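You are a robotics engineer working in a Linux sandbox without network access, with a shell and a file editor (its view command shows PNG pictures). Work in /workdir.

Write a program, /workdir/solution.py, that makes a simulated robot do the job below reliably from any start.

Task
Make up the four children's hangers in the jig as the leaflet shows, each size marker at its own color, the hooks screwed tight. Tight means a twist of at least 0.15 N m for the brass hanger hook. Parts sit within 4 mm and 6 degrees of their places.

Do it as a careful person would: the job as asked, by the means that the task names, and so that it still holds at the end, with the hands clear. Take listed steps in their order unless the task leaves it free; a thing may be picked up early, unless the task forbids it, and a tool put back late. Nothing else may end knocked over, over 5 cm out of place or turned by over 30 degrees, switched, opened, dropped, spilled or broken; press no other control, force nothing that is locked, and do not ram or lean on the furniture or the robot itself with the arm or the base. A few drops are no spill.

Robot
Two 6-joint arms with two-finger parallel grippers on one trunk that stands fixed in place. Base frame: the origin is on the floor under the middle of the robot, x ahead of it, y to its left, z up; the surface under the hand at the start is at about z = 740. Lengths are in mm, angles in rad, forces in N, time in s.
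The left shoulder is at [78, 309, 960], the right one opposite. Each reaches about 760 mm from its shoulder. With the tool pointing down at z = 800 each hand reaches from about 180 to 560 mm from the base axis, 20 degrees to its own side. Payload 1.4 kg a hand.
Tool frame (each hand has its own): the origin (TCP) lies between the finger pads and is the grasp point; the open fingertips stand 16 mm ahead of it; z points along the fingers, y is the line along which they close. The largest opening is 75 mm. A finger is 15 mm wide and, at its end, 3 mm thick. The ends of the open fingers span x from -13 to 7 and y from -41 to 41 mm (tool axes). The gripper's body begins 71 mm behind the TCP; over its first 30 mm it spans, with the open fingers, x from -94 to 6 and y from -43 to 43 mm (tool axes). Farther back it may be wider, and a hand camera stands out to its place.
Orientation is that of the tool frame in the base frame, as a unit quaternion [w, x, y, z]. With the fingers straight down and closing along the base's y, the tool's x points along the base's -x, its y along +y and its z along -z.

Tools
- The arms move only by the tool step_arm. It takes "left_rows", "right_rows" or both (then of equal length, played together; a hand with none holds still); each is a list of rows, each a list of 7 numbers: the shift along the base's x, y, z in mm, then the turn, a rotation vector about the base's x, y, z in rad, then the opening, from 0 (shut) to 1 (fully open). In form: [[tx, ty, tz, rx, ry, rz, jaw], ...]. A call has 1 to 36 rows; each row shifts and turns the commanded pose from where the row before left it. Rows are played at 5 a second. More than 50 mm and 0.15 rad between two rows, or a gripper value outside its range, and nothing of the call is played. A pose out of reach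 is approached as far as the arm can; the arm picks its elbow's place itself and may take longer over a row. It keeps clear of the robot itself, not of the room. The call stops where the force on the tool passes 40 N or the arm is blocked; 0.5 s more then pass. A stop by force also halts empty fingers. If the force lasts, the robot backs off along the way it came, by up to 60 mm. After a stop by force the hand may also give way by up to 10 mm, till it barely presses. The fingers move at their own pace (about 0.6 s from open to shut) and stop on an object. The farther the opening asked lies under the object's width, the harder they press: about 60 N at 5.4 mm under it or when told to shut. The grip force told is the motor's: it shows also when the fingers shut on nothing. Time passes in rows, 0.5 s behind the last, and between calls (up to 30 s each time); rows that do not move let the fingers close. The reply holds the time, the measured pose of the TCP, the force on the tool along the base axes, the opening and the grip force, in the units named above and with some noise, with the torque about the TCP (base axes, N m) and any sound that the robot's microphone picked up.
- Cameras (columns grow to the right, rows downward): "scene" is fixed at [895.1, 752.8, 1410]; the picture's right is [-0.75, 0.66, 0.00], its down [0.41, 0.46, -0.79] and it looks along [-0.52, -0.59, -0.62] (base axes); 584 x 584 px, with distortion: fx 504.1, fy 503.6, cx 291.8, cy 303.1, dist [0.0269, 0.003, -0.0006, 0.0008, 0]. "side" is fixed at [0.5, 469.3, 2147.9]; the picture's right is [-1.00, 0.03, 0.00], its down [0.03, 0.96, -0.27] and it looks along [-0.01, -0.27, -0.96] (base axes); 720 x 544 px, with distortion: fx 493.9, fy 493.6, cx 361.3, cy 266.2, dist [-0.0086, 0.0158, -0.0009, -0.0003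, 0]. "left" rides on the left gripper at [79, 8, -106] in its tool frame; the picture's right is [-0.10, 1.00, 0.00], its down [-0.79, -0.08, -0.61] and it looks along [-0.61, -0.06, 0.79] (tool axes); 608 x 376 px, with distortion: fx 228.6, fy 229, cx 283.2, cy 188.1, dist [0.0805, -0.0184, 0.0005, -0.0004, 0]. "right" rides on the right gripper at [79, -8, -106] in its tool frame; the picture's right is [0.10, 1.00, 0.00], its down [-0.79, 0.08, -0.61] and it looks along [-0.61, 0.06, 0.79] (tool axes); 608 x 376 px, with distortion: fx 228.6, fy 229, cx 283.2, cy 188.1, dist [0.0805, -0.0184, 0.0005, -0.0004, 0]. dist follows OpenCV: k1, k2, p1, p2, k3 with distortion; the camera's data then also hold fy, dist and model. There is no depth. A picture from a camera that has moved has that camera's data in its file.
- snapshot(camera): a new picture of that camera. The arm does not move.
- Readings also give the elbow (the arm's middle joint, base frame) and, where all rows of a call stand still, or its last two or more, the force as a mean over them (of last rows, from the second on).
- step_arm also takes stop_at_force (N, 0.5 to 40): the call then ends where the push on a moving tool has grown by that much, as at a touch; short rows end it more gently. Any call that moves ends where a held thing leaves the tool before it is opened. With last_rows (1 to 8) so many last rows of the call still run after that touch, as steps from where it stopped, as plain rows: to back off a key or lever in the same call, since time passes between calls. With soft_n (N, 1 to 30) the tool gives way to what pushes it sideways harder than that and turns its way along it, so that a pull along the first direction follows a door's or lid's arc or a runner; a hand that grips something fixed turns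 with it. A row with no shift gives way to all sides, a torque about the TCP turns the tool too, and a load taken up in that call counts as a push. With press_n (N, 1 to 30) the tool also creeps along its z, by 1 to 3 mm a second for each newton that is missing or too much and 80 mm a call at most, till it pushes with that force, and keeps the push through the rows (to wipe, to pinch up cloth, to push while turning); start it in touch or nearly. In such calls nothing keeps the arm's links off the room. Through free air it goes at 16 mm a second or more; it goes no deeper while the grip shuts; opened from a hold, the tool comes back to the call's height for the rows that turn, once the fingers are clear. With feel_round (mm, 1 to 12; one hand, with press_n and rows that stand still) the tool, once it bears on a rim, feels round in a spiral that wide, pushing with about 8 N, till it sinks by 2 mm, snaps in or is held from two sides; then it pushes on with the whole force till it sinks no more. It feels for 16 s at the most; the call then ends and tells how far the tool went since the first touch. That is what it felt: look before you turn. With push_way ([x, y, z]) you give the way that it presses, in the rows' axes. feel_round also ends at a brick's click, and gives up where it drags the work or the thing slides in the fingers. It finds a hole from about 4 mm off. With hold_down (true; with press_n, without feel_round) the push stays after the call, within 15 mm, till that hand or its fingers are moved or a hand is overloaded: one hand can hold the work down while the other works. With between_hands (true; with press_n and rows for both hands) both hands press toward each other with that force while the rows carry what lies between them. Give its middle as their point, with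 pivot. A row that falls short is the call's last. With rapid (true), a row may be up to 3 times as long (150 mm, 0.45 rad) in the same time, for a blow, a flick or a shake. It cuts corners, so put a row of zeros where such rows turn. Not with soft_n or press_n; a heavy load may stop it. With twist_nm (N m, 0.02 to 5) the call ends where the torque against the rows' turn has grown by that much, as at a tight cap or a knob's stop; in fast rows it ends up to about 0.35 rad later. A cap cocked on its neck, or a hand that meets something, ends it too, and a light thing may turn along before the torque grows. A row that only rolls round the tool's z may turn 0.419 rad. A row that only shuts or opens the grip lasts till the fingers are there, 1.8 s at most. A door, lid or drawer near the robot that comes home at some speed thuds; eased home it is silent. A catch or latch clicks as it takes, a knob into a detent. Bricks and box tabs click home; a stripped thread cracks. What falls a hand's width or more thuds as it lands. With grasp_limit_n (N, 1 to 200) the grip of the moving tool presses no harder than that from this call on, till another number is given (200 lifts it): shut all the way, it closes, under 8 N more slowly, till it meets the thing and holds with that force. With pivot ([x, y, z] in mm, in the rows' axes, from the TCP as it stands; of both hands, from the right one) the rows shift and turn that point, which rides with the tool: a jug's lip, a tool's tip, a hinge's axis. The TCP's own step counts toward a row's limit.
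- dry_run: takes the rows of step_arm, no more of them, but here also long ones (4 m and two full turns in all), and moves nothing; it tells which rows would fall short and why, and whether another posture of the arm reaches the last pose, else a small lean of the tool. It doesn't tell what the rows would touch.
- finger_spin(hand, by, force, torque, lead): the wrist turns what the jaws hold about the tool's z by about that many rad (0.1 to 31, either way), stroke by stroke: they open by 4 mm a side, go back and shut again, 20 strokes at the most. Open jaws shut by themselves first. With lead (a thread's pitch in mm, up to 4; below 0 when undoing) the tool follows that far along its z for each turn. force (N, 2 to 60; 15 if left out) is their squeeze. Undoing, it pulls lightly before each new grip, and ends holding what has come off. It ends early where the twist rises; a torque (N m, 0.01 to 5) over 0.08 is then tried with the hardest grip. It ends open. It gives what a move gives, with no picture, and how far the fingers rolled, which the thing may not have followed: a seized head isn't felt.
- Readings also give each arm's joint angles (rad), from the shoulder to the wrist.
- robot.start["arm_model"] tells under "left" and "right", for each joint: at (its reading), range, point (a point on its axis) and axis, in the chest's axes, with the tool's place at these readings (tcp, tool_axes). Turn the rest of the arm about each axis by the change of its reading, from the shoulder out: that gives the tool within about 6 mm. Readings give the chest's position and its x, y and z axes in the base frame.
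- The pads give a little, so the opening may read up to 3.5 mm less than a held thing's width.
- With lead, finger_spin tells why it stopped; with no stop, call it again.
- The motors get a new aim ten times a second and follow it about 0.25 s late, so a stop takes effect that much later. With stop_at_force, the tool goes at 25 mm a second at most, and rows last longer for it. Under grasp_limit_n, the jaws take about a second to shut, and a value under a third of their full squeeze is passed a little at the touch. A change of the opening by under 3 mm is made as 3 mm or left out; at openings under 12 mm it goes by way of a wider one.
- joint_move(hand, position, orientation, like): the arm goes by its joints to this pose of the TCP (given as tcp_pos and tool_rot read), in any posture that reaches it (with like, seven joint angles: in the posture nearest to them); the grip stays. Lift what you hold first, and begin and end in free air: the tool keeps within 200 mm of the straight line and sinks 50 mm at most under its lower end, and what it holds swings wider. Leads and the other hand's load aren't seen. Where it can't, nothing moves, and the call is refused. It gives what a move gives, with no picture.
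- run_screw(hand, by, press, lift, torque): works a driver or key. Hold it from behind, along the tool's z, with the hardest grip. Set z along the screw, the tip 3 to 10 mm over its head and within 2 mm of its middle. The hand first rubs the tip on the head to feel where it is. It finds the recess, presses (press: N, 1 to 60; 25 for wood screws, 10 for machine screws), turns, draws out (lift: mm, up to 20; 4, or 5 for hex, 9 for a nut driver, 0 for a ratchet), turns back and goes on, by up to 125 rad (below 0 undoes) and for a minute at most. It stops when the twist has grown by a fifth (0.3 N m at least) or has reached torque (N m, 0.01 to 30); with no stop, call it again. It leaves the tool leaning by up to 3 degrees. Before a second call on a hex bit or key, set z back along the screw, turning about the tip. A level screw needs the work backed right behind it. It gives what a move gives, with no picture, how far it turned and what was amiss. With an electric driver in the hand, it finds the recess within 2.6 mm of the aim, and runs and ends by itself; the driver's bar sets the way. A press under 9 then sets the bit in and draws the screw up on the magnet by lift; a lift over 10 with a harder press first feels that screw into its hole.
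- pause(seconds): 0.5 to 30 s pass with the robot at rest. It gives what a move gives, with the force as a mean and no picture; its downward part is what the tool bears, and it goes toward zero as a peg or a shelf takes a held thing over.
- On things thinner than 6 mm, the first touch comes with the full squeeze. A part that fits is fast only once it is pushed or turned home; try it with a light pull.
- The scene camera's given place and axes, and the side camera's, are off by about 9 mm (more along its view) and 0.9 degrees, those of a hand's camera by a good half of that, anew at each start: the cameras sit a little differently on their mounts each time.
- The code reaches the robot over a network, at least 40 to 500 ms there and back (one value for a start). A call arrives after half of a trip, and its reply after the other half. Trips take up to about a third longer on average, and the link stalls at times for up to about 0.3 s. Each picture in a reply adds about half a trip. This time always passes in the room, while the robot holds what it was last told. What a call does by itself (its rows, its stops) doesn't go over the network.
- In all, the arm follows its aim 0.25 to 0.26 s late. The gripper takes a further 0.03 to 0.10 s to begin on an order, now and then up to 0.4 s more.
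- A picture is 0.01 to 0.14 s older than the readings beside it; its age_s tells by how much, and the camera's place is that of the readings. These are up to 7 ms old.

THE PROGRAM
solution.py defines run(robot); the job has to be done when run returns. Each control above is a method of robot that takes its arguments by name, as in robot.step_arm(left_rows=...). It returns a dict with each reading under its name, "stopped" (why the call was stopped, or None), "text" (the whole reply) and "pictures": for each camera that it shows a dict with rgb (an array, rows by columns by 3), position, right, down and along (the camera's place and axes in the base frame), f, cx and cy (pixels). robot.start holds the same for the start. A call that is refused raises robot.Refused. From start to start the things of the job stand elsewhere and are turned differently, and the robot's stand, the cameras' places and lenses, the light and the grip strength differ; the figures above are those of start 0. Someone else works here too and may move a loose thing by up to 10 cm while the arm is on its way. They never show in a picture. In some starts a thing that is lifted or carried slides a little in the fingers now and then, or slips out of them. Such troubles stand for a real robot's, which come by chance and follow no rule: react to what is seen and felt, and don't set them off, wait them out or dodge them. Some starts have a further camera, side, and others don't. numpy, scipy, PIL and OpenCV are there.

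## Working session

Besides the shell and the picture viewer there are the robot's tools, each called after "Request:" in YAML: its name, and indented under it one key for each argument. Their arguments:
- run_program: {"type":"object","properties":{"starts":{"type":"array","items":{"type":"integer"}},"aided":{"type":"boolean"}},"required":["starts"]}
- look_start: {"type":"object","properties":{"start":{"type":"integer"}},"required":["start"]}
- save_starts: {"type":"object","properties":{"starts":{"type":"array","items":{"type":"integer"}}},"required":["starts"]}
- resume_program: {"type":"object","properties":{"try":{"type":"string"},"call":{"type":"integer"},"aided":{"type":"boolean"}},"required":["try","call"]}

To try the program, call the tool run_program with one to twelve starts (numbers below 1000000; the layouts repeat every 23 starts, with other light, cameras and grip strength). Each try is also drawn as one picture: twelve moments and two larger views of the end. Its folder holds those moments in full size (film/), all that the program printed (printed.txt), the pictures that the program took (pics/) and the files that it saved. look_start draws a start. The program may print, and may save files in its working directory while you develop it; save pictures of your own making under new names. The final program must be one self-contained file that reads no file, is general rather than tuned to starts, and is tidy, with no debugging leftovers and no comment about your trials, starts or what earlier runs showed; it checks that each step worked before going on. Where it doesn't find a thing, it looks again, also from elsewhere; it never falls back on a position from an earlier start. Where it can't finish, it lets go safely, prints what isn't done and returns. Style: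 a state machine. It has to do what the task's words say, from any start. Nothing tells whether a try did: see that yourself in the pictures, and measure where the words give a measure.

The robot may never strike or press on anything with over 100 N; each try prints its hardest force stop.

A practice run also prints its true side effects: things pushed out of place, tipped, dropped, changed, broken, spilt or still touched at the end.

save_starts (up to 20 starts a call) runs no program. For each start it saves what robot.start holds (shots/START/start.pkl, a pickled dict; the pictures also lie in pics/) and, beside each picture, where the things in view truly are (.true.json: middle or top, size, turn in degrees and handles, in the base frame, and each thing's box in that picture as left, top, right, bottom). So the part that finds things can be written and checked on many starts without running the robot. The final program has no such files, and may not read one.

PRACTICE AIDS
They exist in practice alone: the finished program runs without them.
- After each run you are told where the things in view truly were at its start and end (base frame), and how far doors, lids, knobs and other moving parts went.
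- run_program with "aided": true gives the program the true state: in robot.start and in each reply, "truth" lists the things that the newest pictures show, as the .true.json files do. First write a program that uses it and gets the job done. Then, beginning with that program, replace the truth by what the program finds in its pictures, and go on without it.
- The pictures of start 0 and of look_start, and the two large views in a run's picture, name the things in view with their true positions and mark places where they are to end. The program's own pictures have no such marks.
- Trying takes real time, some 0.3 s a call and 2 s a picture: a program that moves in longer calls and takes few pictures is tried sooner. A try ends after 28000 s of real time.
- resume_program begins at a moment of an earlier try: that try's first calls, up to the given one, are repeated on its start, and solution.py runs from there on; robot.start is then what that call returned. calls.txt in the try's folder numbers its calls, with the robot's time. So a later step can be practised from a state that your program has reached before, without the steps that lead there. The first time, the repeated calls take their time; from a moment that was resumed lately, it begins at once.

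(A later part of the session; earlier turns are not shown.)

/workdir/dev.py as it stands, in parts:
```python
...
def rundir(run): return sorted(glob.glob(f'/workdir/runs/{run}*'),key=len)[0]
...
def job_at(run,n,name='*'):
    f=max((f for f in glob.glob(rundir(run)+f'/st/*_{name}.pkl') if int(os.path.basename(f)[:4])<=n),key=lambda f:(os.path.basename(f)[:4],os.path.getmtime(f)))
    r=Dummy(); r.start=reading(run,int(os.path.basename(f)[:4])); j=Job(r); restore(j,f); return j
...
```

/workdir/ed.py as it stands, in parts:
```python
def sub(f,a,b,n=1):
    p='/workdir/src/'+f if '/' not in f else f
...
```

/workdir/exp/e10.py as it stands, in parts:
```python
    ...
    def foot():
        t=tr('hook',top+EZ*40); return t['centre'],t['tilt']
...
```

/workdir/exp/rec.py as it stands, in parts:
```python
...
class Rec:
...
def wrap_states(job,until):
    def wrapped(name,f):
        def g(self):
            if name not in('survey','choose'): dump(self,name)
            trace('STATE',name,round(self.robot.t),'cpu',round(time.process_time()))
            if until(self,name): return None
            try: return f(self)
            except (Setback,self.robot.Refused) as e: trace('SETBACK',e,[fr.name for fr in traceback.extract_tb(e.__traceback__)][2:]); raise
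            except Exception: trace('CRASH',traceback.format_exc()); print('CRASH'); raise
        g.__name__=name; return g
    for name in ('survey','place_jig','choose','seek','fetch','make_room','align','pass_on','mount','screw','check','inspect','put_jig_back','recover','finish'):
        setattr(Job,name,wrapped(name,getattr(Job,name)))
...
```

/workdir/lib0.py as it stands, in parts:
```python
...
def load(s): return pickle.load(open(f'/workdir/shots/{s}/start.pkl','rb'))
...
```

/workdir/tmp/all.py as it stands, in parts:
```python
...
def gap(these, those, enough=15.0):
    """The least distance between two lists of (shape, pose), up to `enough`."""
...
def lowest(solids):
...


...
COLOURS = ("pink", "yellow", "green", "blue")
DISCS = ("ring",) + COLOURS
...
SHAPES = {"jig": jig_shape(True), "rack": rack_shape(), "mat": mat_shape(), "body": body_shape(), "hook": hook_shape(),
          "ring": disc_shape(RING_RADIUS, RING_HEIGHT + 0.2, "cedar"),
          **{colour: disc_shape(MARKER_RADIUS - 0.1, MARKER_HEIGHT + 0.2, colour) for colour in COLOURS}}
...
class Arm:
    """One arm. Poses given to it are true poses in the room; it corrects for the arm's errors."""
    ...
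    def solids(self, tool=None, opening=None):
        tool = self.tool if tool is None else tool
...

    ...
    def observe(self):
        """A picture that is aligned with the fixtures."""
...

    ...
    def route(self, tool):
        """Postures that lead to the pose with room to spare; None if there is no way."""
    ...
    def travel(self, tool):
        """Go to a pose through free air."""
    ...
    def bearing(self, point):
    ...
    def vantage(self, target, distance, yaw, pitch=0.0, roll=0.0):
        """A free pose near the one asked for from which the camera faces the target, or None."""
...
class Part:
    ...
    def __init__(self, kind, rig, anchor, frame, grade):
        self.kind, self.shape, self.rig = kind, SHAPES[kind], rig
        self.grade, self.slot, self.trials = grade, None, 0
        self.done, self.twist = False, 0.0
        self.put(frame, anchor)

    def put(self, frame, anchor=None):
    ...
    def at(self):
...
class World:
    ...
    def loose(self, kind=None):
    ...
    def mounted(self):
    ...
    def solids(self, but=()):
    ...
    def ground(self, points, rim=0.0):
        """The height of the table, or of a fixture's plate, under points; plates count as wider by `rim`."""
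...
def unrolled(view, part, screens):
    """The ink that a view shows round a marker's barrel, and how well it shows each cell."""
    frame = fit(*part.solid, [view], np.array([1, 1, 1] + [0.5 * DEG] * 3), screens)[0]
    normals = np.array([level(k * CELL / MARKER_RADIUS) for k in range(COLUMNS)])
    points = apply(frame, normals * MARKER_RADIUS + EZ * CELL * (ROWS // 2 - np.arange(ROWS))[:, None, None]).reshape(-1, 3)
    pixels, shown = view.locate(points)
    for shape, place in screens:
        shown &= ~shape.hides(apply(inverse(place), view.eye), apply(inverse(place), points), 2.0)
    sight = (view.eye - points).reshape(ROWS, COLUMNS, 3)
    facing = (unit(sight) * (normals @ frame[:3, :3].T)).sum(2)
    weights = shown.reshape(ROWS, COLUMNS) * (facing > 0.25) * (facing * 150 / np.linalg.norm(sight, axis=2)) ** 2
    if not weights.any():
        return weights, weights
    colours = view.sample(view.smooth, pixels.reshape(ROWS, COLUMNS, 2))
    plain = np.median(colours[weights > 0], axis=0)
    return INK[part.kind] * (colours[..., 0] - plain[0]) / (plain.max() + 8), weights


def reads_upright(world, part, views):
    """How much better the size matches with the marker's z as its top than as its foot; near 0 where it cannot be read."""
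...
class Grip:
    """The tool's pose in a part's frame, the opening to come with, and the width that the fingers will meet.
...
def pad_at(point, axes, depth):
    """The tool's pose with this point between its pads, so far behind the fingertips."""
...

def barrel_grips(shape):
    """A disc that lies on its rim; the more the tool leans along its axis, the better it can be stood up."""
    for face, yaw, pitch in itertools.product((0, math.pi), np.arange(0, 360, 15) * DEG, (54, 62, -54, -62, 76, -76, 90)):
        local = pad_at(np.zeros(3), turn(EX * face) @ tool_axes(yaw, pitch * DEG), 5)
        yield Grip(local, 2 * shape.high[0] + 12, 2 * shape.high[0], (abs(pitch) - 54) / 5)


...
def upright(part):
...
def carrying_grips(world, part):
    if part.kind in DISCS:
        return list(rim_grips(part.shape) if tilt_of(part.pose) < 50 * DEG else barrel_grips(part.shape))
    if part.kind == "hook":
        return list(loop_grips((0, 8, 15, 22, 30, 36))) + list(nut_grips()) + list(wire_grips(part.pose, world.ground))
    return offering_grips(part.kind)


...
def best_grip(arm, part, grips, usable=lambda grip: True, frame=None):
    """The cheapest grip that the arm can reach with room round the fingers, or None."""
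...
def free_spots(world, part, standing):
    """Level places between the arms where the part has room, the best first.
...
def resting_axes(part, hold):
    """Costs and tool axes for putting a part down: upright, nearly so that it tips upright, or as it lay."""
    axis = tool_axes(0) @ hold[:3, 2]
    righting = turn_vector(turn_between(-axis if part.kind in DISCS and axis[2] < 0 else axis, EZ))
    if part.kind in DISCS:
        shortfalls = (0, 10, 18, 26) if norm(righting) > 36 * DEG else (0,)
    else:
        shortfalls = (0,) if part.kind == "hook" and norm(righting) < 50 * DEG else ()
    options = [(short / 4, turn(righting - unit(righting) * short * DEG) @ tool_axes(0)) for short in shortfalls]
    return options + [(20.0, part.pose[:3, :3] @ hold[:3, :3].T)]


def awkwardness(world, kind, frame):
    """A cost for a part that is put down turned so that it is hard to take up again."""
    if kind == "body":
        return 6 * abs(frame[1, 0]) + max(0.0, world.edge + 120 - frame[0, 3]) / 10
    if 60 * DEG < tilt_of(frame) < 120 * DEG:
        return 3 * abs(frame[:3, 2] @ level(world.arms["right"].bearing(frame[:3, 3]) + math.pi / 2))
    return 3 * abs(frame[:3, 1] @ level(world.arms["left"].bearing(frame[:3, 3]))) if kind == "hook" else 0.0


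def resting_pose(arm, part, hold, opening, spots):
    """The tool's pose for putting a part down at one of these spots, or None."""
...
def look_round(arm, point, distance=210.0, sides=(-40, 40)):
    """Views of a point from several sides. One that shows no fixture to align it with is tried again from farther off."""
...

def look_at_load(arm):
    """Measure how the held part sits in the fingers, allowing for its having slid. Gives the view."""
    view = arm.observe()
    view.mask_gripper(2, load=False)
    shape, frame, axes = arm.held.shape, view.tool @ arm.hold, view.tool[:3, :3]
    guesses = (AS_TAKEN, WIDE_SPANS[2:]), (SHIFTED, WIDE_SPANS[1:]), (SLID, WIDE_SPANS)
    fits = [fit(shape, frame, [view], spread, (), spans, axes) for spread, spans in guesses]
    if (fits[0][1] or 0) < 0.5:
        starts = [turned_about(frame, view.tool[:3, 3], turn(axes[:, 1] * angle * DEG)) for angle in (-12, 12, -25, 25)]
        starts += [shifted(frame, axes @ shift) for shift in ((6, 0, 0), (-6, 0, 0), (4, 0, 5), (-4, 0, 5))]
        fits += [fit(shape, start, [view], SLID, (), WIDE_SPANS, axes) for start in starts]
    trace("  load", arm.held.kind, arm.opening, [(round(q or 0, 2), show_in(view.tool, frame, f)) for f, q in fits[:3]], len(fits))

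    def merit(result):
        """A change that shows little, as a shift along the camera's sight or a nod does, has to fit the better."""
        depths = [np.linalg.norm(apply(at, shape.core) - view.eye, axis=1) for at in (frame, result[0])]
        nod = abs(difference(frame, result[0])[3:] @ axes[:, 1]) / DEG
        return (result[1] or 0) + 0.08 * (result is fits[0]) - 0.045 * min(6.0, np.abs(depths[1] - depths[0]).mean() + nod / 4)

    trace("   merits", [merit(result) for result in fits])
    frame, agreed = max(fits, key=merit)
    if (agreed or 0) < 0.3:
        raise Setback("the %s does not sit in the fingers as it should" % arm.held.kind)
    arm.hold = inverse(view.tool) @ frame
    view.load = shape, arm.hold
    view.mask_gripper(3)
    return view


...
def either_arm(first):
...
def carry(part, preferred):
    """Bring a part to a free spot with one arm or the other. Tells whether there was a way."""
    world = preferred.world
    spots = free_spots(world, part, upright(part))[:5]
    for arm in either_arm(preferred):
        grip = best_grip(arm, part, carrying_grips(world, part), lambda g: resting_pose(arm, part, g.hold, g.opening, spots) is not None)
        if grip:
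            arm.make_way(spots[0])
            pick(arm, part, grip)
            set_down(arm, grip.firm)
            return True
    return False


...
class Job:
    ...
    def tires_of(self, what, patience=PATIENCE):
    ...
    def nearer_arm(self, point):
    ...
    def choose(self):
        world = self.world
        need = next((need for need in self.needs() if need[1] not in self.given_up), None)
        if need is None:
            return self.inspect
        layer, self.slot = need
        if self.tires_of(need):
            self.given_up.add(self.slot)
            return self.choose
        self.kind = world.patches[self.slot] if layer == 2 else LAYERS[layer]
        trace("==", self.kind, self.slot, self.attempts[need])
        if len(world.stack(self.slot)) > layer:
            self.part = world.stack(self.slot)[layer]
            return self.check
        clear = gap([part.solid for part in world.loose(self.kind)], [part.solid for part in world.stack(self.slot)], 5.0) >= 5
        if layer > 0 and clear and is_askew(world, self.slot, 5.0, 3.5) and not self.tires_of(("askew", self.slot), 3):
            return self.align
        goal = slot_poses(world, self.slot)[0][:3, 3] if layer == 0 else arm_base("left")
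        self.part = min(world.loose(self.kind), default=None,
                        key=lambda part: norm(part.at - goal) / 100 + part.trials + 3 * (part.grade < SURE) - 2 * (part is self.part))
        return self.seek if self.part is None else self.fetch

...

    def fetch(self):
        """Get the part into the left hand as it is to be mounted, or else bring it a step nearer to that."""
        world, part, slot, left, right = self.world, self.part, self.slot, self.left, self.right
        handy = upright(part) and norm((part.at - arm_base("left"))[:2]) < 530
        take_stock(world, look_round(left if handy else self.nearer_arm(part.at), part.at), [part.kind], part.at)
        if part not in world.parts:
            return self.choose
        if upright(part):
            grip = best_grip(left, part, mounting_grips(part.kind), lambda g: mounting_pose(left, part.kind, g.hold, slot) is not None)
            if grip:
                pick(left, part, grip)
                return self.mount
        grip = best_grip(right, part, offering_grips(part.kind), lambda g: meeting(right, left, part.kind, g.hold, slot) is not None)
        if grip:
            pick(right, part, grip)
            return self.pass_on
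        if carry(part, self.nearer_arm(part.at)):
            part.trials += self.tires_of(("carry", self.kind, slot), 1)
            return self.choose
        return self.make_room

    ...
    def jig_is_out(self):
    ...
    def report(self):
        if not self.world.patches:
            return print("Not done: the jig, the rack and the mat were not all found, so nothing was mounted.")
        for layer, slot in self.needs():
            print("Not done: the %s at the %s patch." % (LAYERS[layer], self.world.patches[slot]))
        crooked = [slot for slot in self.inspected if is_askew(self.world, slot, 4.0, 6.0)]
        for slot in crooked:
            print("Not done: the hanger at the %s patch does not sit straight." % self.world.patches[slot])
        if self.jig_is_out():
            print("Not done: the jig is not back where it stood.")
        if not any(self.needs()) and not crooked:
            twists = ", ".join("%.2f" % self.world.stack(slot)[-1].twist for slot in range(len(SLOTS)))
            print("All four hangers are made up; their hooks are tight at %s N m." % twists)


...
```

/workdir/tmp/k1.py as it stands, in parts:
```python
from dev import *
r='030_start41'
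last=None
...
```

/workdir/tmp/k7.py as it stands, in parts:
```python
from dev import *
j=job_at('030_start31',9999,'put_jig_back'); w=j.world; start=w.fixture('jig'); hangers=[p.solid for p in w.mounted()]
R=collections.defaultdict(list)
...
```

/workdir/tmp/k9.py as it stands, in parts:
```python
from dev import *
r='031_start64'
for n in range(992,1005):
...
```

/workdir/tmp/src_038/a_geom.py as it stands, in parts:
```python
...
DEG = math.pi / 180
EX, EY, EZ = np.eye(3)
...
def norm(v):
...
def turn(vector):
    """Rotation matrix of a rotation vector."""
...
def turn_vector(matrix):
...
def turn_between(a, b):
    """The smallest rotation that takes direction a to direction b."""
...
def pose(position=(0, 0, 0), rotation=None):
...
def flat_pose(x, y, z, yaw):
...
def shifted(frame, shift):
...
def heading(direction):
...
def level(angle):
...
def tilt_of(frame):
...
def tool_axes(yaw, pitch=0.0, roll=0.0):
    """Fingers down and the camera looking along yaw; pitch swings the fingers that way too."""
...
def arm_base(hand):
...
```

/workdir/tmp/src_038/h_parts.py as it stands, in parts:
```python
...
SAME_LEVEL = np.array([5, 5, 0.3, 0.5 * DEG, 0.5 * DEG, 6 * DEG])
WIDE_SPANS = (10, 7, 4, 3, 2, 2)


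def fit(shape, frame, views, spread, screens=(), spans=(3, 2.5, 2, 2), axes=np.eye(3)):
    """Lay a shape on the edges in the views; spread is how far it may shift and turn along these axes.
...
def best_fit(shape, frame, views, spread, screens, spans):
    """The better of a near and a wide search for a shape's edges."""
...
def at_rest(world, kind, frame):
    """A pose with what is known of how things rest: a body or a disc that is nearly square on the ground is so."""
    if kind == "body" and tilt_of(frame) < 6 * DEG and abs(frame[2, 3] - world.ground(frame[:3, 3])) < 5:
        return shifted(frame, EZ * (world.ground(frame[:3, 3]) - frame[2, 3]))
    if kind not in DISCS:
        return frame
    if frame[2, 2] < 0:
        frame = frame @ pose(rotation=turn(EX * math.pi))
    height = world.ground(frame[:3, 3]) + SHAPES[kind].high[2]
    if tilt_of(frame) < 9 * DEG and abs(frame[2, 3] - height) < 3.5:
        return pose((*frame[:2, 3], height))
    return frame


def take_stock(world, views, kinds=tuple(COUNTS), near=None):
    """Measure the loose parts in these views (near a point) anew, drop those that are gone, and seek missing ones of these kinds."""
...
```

```bash
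cd /workdir && cat > tmp/e1.py <<'E'
from ed import sub
import os
sub('h_r','''    frame = fit(*part.solid, [view], np.array([1, 1, 1] + [0.5 * DEG] * 3), screens)[0]
''','''    frame = best_fit(*part.solid, [view], np.array([1.5] * 3 + [0.5 * DEG] * 3), screens, (3, 2, 2))[0]
''')
sub('i_','''def barrel_grips(shape):
    """A disc that lies on its rim; the more the tool leans along its axis, the better it can be stood up."""
    for face, yaw, pitch in itertools.product((0, math.pi), np.arange(0, 360, 15) * DEG, (54, 62, -54, -62, 76, -76, 90)):
        local = pad_at(np.zeros(3), turn(EX * face) @ tool_axes(yaw, pitch * DEG), 5)
        yield Grip(local, 2 * shape.high[0] + 12, 2 * shape.high[0], (abs(pitch) - 54) / 5)
''','''def barrel_grips(kind):
    """A disc on its rim or upside down; the more the tool comes from its top, the better it can be stood up. A ring has two tops."""
    width, pitches = 2 * SHAPES[kind].high[0], (54, 62, 76, 90, 104, 118, 126, 136, 146, 158)
    for side, yaw, pitch in itertools.product((1, -1), np.arange(0, 360, 15) * DEG, pitches):
        from_top = min(pitch, 180 - pitch) if kind == "ring" else pitch
        if from_top >= 54:
            yield Grip(pad_at(np.zeros(3), tool_axes(yaw, side * pitch * DEG), 5), width + 12, width, (from_top - 54) / 5)
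''')
sub('i_','else barrel_grips(part.shape))','else barrel_grips(part.kind))')
sub('i_','''    """Costs and tool axes for putting a part down: upright, nearly so that it tips upright, or as it lay."""
    axis = tool_axes(0) @ hold[:3, 2]
    righting = turn_vector(turn_between(-axis if part.kind in DISCS and axis[2] < 0 else axis, EZ))
    if part.kind in DISCS:
        shortfalls''','''    """Costs and tool axes for putting a part down: upright, nearly so that it tips upright, or as it lay.

    A marker that is held from its foot is laid on its rim."""
    axis = tool_axes(0) @ hold[:3, 2]
    righting = turn_vector(turn_between(-axis if part.kind == "ring" and axis[2] < 0 else axis, EZ))
    if part.kind in COLOURS and norm(righting) > 100 * DEG:
        shortfalls = (90, 100, 110)
    elif part.kind in DISCS:
        shortfalls''')
sub('i_','options = [(short / 4, turn','options = [(short % 90 / 4, turn')
sub('i_','''        return 3 * abs(frame[:3, 2] @ level(world.arms["right"].bearing(frame[:3, 3]) + math.pi / 2))
''','''        swing = heading(frame[:3, 2]) - world.arms["right"].bearing(frame[:3, 3])
        return 3 + 3 * math.cos(swing) if kind in COLOURS else 3 * abs(math.sin(swing))
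''')
sub('j_','''    for arm in either_arm(preferred):
        grip = best_grip(arm, part, carrying_grips(world, part), lambda g: resting_pose(arm, part, g.hold, g.opening, spots) is not None)
''','''    choices = [carrying_grips(world, part)]
    if part.kind in COLOURS and tilt_of(part.pose) > 50 * DEG:
        choices.insert(0, [grip for grip in choices[0] if grip.cost < 2])
    for grips, arm in itertools.product(choices, either_arm(preferred)):
        grip = best_grip(arm, part, grips, lambda g: resting_pose(arm, part, g.hold, g.opening, spots) is not None)
''')
sub('j_','''def look_at_load(arm):''','''def is_upside_down(arm, part, views):
    """Whether a marker's z is its foot. Where these views leave that open, it is read from lower down."""
    verdict = reads_upright(arm.world, part, views)
    for side, pitch in ((0, 28), (-60, 28), (60, 28), (0, -15)):
        if -0.3 < verdict < 0.2:
            tool = arm.vantage(part.at, 150.0, arm.bearing(part.at) + side * DEG, pitch * DEG)
            if tool is not None and arm.route(tool) is not None:
                arm.travel(tool)
                views = views + [arm.observe()]
                verdict = reads_upright(arm.world, part, views)
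    return verdict < -0.12 * part.pose[2, 2]


def look_at_load(arm):''')
sub('g_','self.done, self.twist = False, 0.0','self.done, self.inverted, self.twist = False, False, 0.0')
sub('m_','''        take_stock(world, look_round(left if handy else self.nearer_arm(part.at), part.at), [part.kind], part.at)
        if part not in world.parts:
            return self.choose
        if upright(part):
''','''        if upright(part):
''')
sub('m_','''        handy = upright(part) and norm((part.at - arm_base("left"))[:2]) < 530
''','')
sub('m_','''    def fetch(self):''','''    def examine(self):
        """Measure the chosen part. A marker's top is told by its print, and is to end on top unless turning it over fails."""
        world, part = self.world, self.part
        arm = self.left if upright(part) and norm((part.at - arm_base("left"))[:2]) < 530 else self.nearer_arm(part.at)
        views = look_round(arm, part.at)
        take_stock(world, views, [part.kind], part.at)
        if part not in world.parts:
            return self.choose
        if part.kind in COLOURS:
            part.put(at_rest(world, part.kind, part.pose))
            part.inverted = is_upside_down(arm, part, views)
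            if part.inverted and not self.tires_of(("turn over", part.kind), 5):
                part.put(part.pose @ TURNED_OVER)
        return self.fetch

    def fetch(self):''')
sub('m_','return self.seek if self.part is None else self.fetch','return self.seek if self.part is None else self.examine')
sub('m_','''        if self.jig_is_out():
            print("Not done: the jig''','''        inverted = [part for part in self.world.mounted() if part.inverted]
        for part in inverted:
            print("Not done: the %s size marker is upside down." % part.kind)
        if self.jig_is_out():
            print("Not done: the jig''')
sub('m_','and not crooked:','and not crooked and not inverted:')
sub('h_p','frame = frame @ pose(rotation=turn(EX * math.pi))','frame = frame @ TURNED_OVER')
sub('h_p','WIDE_SPANS = (10, 7, 4, 3, 2, 2)\n','WIDE_SPANS = (10, 7, 4, 3, 2, 2)\nTURNED_OVER = pose(rotation=turn(EX * math.pi))\n')
E
PYTHONPATH=. python3 tmp/e1.py; sed -i "s/'seek','fetch'/'seek','examine','fetch'/" exp/rec.py; sed -n '/    def measure/,/    def /p' src/h_parts.py; grep -n "^def turn_between" -A6 src/a_geom.py; grep -n "^def tilt_of" -A3 src/a_geom.py; head -16 src/a_geom.py
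cat > tmp/t4.py <<'E'
from dev import *
import dev
dev.trace=lambda *a:None
part=int(os.environ['PART']); rng=np.random.default_rng(part)
Arm.make_way=lambda *a:None
for run in (('031_start46','031_start54','031_start64') if part else ('030_start31','030_start41','031_start57')):
  f=[f for f in sorted(glob.glob(rundir(run)+'/st/*_fetch.pkl')) if pickle.load(open(f,'rb'))['job']['kind'] in COLOURS][0]
  for k in range(9):
    j=job_at(run,int(os.path.basename(f)[:4]),'fetch'); w=j.world
    ms=sorted([p for p in w.loose() if p.kind in COLOURS],key=lambda p:-tilt_of(p.pose)); p=ms[0]
    if k==1: p.put(p.pose@TURNED_OVER)
    while k>1:
        xy=rng.uniform((w.edge+40,-300),(620,100)); inv=k>6
        p.put(flat_pose(*xy,w.ground(np.r_[xy,0])+(8.1 if inv else 10.4),rng.uniform(0,7))@pose(rotation=turn(EX*math.pi/(1 if inv else 2))))
        if gap([(p.shape,shifted(p.pose,EZ*6))],w.solids([p]),6.)>5: break
    out=[]; t=time.time(); at=p.at.round(); t0=round(tilt_of(p.pose)/DEG)
    def pick(arm,part,grip): arm.held,arm.hold,arm.opening=part,grip.hold,21.; out.append('%s%d'%(arm.hand[0],grip.cost*5+54))
    def set_down(arm,firm):
        tool=resting_pose(arm,p,arm.hold,35,free_spots(w,p,True)); fr=tool@arm.hold; arm.held=None; tl=tilt_of(fr)/DEG; out.append('>%d'%tl)
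        p.put(pose(fr[:3,3]) if tl<45 else fr); p.put(shifted(p.pose,EZ*(w.ground(p.at)-lowest([p.solid]))))
    dev.pick,dev.set_down=pick,set_down
    for _ in range(5):
        if upright(p): break
        if not carry(p,j.nearer_arm(p.at)): out.append('NOWAY'); break
    print(run[9:],at[:2],t0,*out,'%ds'%(time.time()-t),end=' | ',flush=True)
  print()
E
for p in 0 1; do PART=$p python3 -c "exec(open('tmp/t4.py').read())" > tmp/t4_$p.txt 2>&1 & done; wait; cat tmp/t4_?.txt
```

```text
    def measure(self, frame):
        """The best grade and pose near this one; a disc is tried at other tilts too."""
        centre = apply(frame, self.shape.middle)
        views = self.nearest_views(centre)
        if not views:
            return 0.0, frame
        results = [self.judge(views, frame)]
        if self.kind in DISCS and len(views) > 1 and (results[0][0] < 0.8 or tilt_of(frame) > 5 * DEG):
            tilts = (22, 90) if self.kind == "ring" else (30, 60, 90)
            axes = [np.eye(3)] + [turn(level(k * math.pi / 3) * t * DEG) for t in tilts for k in range(3 if t == 90 else 6)]
            rough = [self.judge(views[:3], pose(centre, rotation), (3, 2)) for rotation in axes]
            results += [self.judge(views, start) for _, start in [rough[0]] + sorted(rough[1:], key=lambda r: -r[0])[:2]]
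        return max(results, key=lambda result: result[0] + 0.03 * abs(result[1][2, 2]) * (self.kind in DISCS))

    def find(self, wanted):
56:def turn_between(a, b):
57-    """The smallest rotation that takes direction a to direction b."""
58-    a, b = unit(a), unit(b)
59-    axis = np.cross(a, b)
60-    if norm(axis) < 1e-9:
61-        axis = np.cross(a, EX if abs(a[0]) < 0.9 else EY)
62-    return turn(unit(axis) * math.acos(np.clip(a @ b, -1, 1)))
122:def tilt_of(frame):
123-    return math.acos(np.clip(frame[2, 2], -1, 1))
124-
125-
"""Make up four children's hangers in the jig: body, cedar ring, size marker at its own colour, hook screwed tight.

The hand cameras find the things by laying their shapes on the edges in the pictures, and the fixtures serve to
calibrate the arms. The left hand mounts; the right one fetches what is out of its reach and passes the hooks on.
The state machine is the class Job at the end of this file."""

import collections
import copy
import itertools
import math

import cv2
import numpy as np
from scipy.interpolate import splev, splprep
from scipy.spatial import ConvexHull, cKDTree
from scipy.spatial.transform import Rotation
31 [412.  62.] 90 l54 >0 5s | 31 [412.  62.] 90 r54 >0 5s | 31 [ 501. -192.] 90 r54 >0 5s | 31 [296.  25.] 90 l90 >90 r54 >0 11s | 31 [599.  26.] 90 NOWAY 2s | 31 [ 573. -287.] 90 r54 >0 5s | 31 [349.  45.] 90 l90 >10 5s | 31 [ 390. -131.] 180 r136 >90 r54 >0 10s | 31 [332. -32.] 180 r136 >90 r54 >0 10s | 
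41 [ 470. -193.] 90 r62 >0 4s | 41 [ 470. -193.] 90 r54 >0 4s | 41 [613. -26.] 90 NOWAY 1s | 41 [515. -90.] 90 r104 >90 r54 >0 8s | 41 [426.  56.] 90 r90 >18 4s | 41 [378. -71.] 90 r90 >90 r54 >0 9s | 41 [ 467. -165.] 90 r118 >90 r62 >10 9s | 41 [ 579. -209.] 180 r136 >100 r54 >0 9s | 41 [275.  33.] 180 r136 >100 r54 >0 9s | 
57 [ 386. -144.] 28 r54 >0 4s | 57 [ 386. -144.] 152 r136 >90 r76 >0 8s | 57 [415.  51.] 90 NOWAY 1s | 57 [ 441. -240.] 90 r54 >9 4s | 57 [ 460. -221.] 90 r76 >25 4s | 57 [ 507. -181.] 90 NOWAY 1s | 57 [379. -48.] 90 r54 >0 4s | 57 [465. -52.] 180 NOWAY 1s | 57 [485. -88.] 180 r136 >100 r54 >0 8s | 
46 [519.   5.] 89 l62 >0 4s | 46 [519.   5.] 91 r62 >0 4s | 46 [ 606. -175.] 90 NOWAY 1s | 46 [ 573. -136.] 90 NOWAY 2s | 46 [353.   1.] 90 r54 >0 4s | 46 [436.  15.] 90 r104 >90 r54 >0 8s | 46 [ 470. -246.] 90 r62 >17 4s | 46 [ 401. -195.] 180 r136 >100 r76 >0 8s | 46 [ 422. -106.] 180 r136 >100 r76 >0 8s | 
54 [ 480. -241.] 89 r54 >0 5s | 54 [ 480. -241.] 91 r54 >0 5s | 54 [ 384. -236.] 90 NOWAY 2s | 54 [ 462. -254.] 90 r54 >0 5s | 54 [547. -55.] 90 NOWAY 2s | 54 [307. -89.] 90 r62 >10 5s | 54 [314. -43.] 90 r90 >10 5s | 54 [ 487. -196.] 180 r136 >90 r54 >0 10s | 54 [342.  28.] 180 r136 >90 r54 >0 11s | 
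64 [ 470. -194.] 90 r54 >0 4s | 64 [ 470. -194.] 90 r62 >0 4s | 64 [ 540. -223.] 90 r54 >0 4s | 64 [ 315. -267.] 90 r90 >18 4s | 64 [568.  51.] 90 NOWAY 2s | 64 [ 346. -297.] 90 r54 >0 4s | 64 [514.  34.] 90 NOWAY 2s | 64 [324. -44.] 180 r136 >100 r54 >0 9s | 64 [ 606. -240.] 180 r136 >100 r54 >0 9s | 
```

```bash
cd /workdir && ls && ls src && wc -l src/* && cat build.sh && diff -r src tmp/src_038 | head -400
```

```text
__pycache__
build.sh
dev.py
ed.py
exp
lib0.py
mock.py
pics
replay.py
runs
shots
solution.py
src
start0
tmp
tr.sh
a_geom.py
b_shape.py
c_models.py
d_pic.py
e_rig.py
f_arm.py
g_world.py
h_parts.py
h_read.py
i_grips.py
j_skills.py
k_jig.py
l_mount.py
m_job.py
   194 src/a_geom.py
   199 src/b_shape.py
   133 src/c_models.py
   162 src/d_pic.py
   210 src/e_rig.py
   253 src/f_arm.py
   237 src/g_world.py
   197 src/h_parts.py
    63 src/h_read.py
   322 src/i_grips.py
   311 src/j_skills.py
   143 src/k_jig.py
   310 src/l_mount.py
   328 src/m_job.py
  3062 total
#!/bin/bash
# build.sh final          -> solution.py without any debugging
# build.sh ['python line'] -> development build, with the line appended
cd /workdir
if [ "$1" = final ]; then cat src/*.py | grep -v '^ *trace(' > solution.py; else (cat src/*.py exp/rec.py; echo "$1") > solution.py; fi
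python3 -m py_compile solution.py
diff -r src/g_world.py tmp/src_038/g_world.py
17c17
<         self.done, self.inverted, self.twist = False, False, 0.0
---
>         self.done, self.twist = False, 0.0
diff -r src/h_parts.py tmp/src_038/h_parts.py
12d11
< TURNED_OVER = pose(rotation=turn(EX * math.pi))
171c170
<         frame = frame @ TURNED_OVER
---
>         frame = frame @ pose(rotation=turn(EX * math.pi))
Only in src: h_read.py
diff -r src/i_grips.py tmp/src_038/i_grips.py
64,70c64,68
< def barrel_grips(kind):
<     """A disc on its rim or upside down; the more the tool comes from its top, the better it can be stood up. A ring has two tops."""
<     width, pitches = 2 * SHAPES[kind].high[0], (54, 62, 76, 90, 104, 118, 126, 136, 146, 158)
<     for side, yaw, pitch in itertools.product((1, -1), np.arange(0, 360, 15) * DEG, pitches):
<         from_top = min(pitch, 180 - pitch) if kind == "ring" else pitch
<         if from_top >= 54:
<             yield Grip(pad_at(np.zeros(3), tool_axes(yaw, side * pitch * DEG), 5), width + 12, width, (from_top - 54) / 5)
---
> def barrel_grips(shape):
>     """A disc that lies on its rim; the more the tool leans along its axis, the better it can be stood up."""
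>     for face, yaw, pitch in itertools.product((0, math.pi), np.arange(0, 360, 15) * DEG, (54, 62, -54, -62, 76, -76, 90)):
>         local = pad_at(np.zeros(3), turn(EX * face) @ tool_axes(yaw, pitch * DEG), 5)
>         yield Grip(local, 2 * shape.high[0] + 12, 2 * shape.high[0], (abs(pitch) - 54) / 5)
114c112
<         return list(rim_grips(part.shape) if tilt_of(part.pose) < 50 * DEG else barrel_grips(part.kind))
---
>         return list(rim_grips(part.shape) if tilt_of(part.pose) < 50 * DEG else barrel_grips(part.shape))
252,254c250
<     """Costs and tool axes for putting a part down: upright, nearly so that it tips upright, or as it lay.
< 
<     A marker that is held from its foot is laid on its rim."""
---
>     """Costs and tool axes for putting a part down: upright, nearly so that it tips upright, or as it lay."""
256,259c252,253
<     righting = turn_vector(turn_between(-axis if part.kind == "ring" and axis[2] < 0 else axis, EZ))
<     if part.kind in COLOURS and norm(righting) > 100 * DEG:
<         shortfalls = (90, 100, 110)
<     elif part.kind in DISCS:
---
>     righting = turn_vector(turn_between(-axis if part.kind in DISCS and axis[2] < 0 else axis, EZ))
>     if part.kind in DISCS:
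263c257
<     options = [(short % 90 / 4, turn(righting - unit(righting) * short * DEG) @ tool_axes(0)) for short in shortfalls]
---
>     options = [(short / 4, turn(righting - unit(righting) * short * DEG) @ tool_axes(0)) for short in shortfalls]
272,273c266
<         swing = heading(frame[:3, 2]) - world.arms["right"].bearing(frame[:3, 3])
<         return 3 + 3 * math.cos(swing) if kind in COLOURS else 3 * abs(math.sin(swing))
---
>         return 3 * abs(frame[:3, 2] @ level(world.arms["right"].bearing(frame[:3, 3]) + math.pi / 2))
diff -r src/j_skills.py tmp/src_038/j_skills.py
50,62d49
< def is_upside_down(arm, part, views):
<     """Whether a marker's z is its foot. Where these views leave that open, it is read from lower down."""
<     verdict = reads_upright(arm.world, part, views)
<     for side, pitch in ((0, 28), (-60, 28), (60, 28), (0, -15)):
<         if -0.3 < verdict < 0.2:
<             tool = arm.vantage(part.at, 150.0, arm.bearing(part.at) + side * DEG, pitch * DEG)
<             if tool is not None and arm.route(tool) is not None:
<                 arm.travel(tool)
<                 views = views + [arm.observe()]
<                 verdict = reads_upright(arm.world, part, views)
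<     return verdict < -0.12 * part.pose[2, 2]
< 
< 
189,193c176,177
<     choices = [carrying_grips(world, part)]
<     if part.kind in COLOURS and tilt_of(part.pose) > 50 * DEG:
<         choices.insert(0, [grip for grip in choices[0] if grip.cost < 2])
<     for grips, arm in itertools.product(choices, either_arm(preferred)):
<         grip = best_grip(arm, part, grips, lambda g: resting_pose(arm, part, g.hold, g.opening, spots) is not None)
---
>     for arm in either_arm(preferred):
>         grip = best_grip(arm, part, carrying_grips(world, part), lambda g: resting_pose(arm, part, g.hold, g.opening, spots) is not None)
diff -r src/m_job.py tmp/src_038/m_job.py
140c140
<         return self.seek if self.part is None else self.examine
---
>         return self.seek if self.part is None else self.fetch
159,173d158
<     def examine(self):
<         """Measure the chosen part. A marker's top is told by its print, and is to end on top unless turning it over fails."""
<         world, part = self.world, self.part
<         arm = self.left if upright(part) and norm((part.at - arm_base("left"))[:2]) < 530 else self.nearer_arm(part.at)
<         views = look_round(arm, part.at)
<         take_stock(world, views, [part.kind], part.at)
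<         if part not in world.parts:
<             return self.choose
<         if part.kind in COLOURS:
<             part.put(at_rest(world, part.kind, part.pose))
<             part.inverted = is_upside_down(arm, part, views)
<             if part.inverted and not self.tires_of(("turn over", part.kind), 5):
<                 part.put(part.pose @ TURNED_OVER)
<         return self.fetch
< 
176a162,165
>         handy = upright(part) and norm((part.at - arm_base("left"))[:2]) < 530
>         take_stock(world, look_round(left if handy else self.nearer_arm(part.at), part.at), [part.kind], part.at)
>         if part not in world.parts:
>             return self.choose
315,317d303
<         inverted = [part for part in self.world.mounted() if part.inverted]
<         for part in inverted:
<             print("Not done: the %s size marker is upside down." % part.kind)
320c306
<         if not any(self.needs()) and not crooked and not inverted:
---
>         if not any(self.needs()) and not crooked:
```

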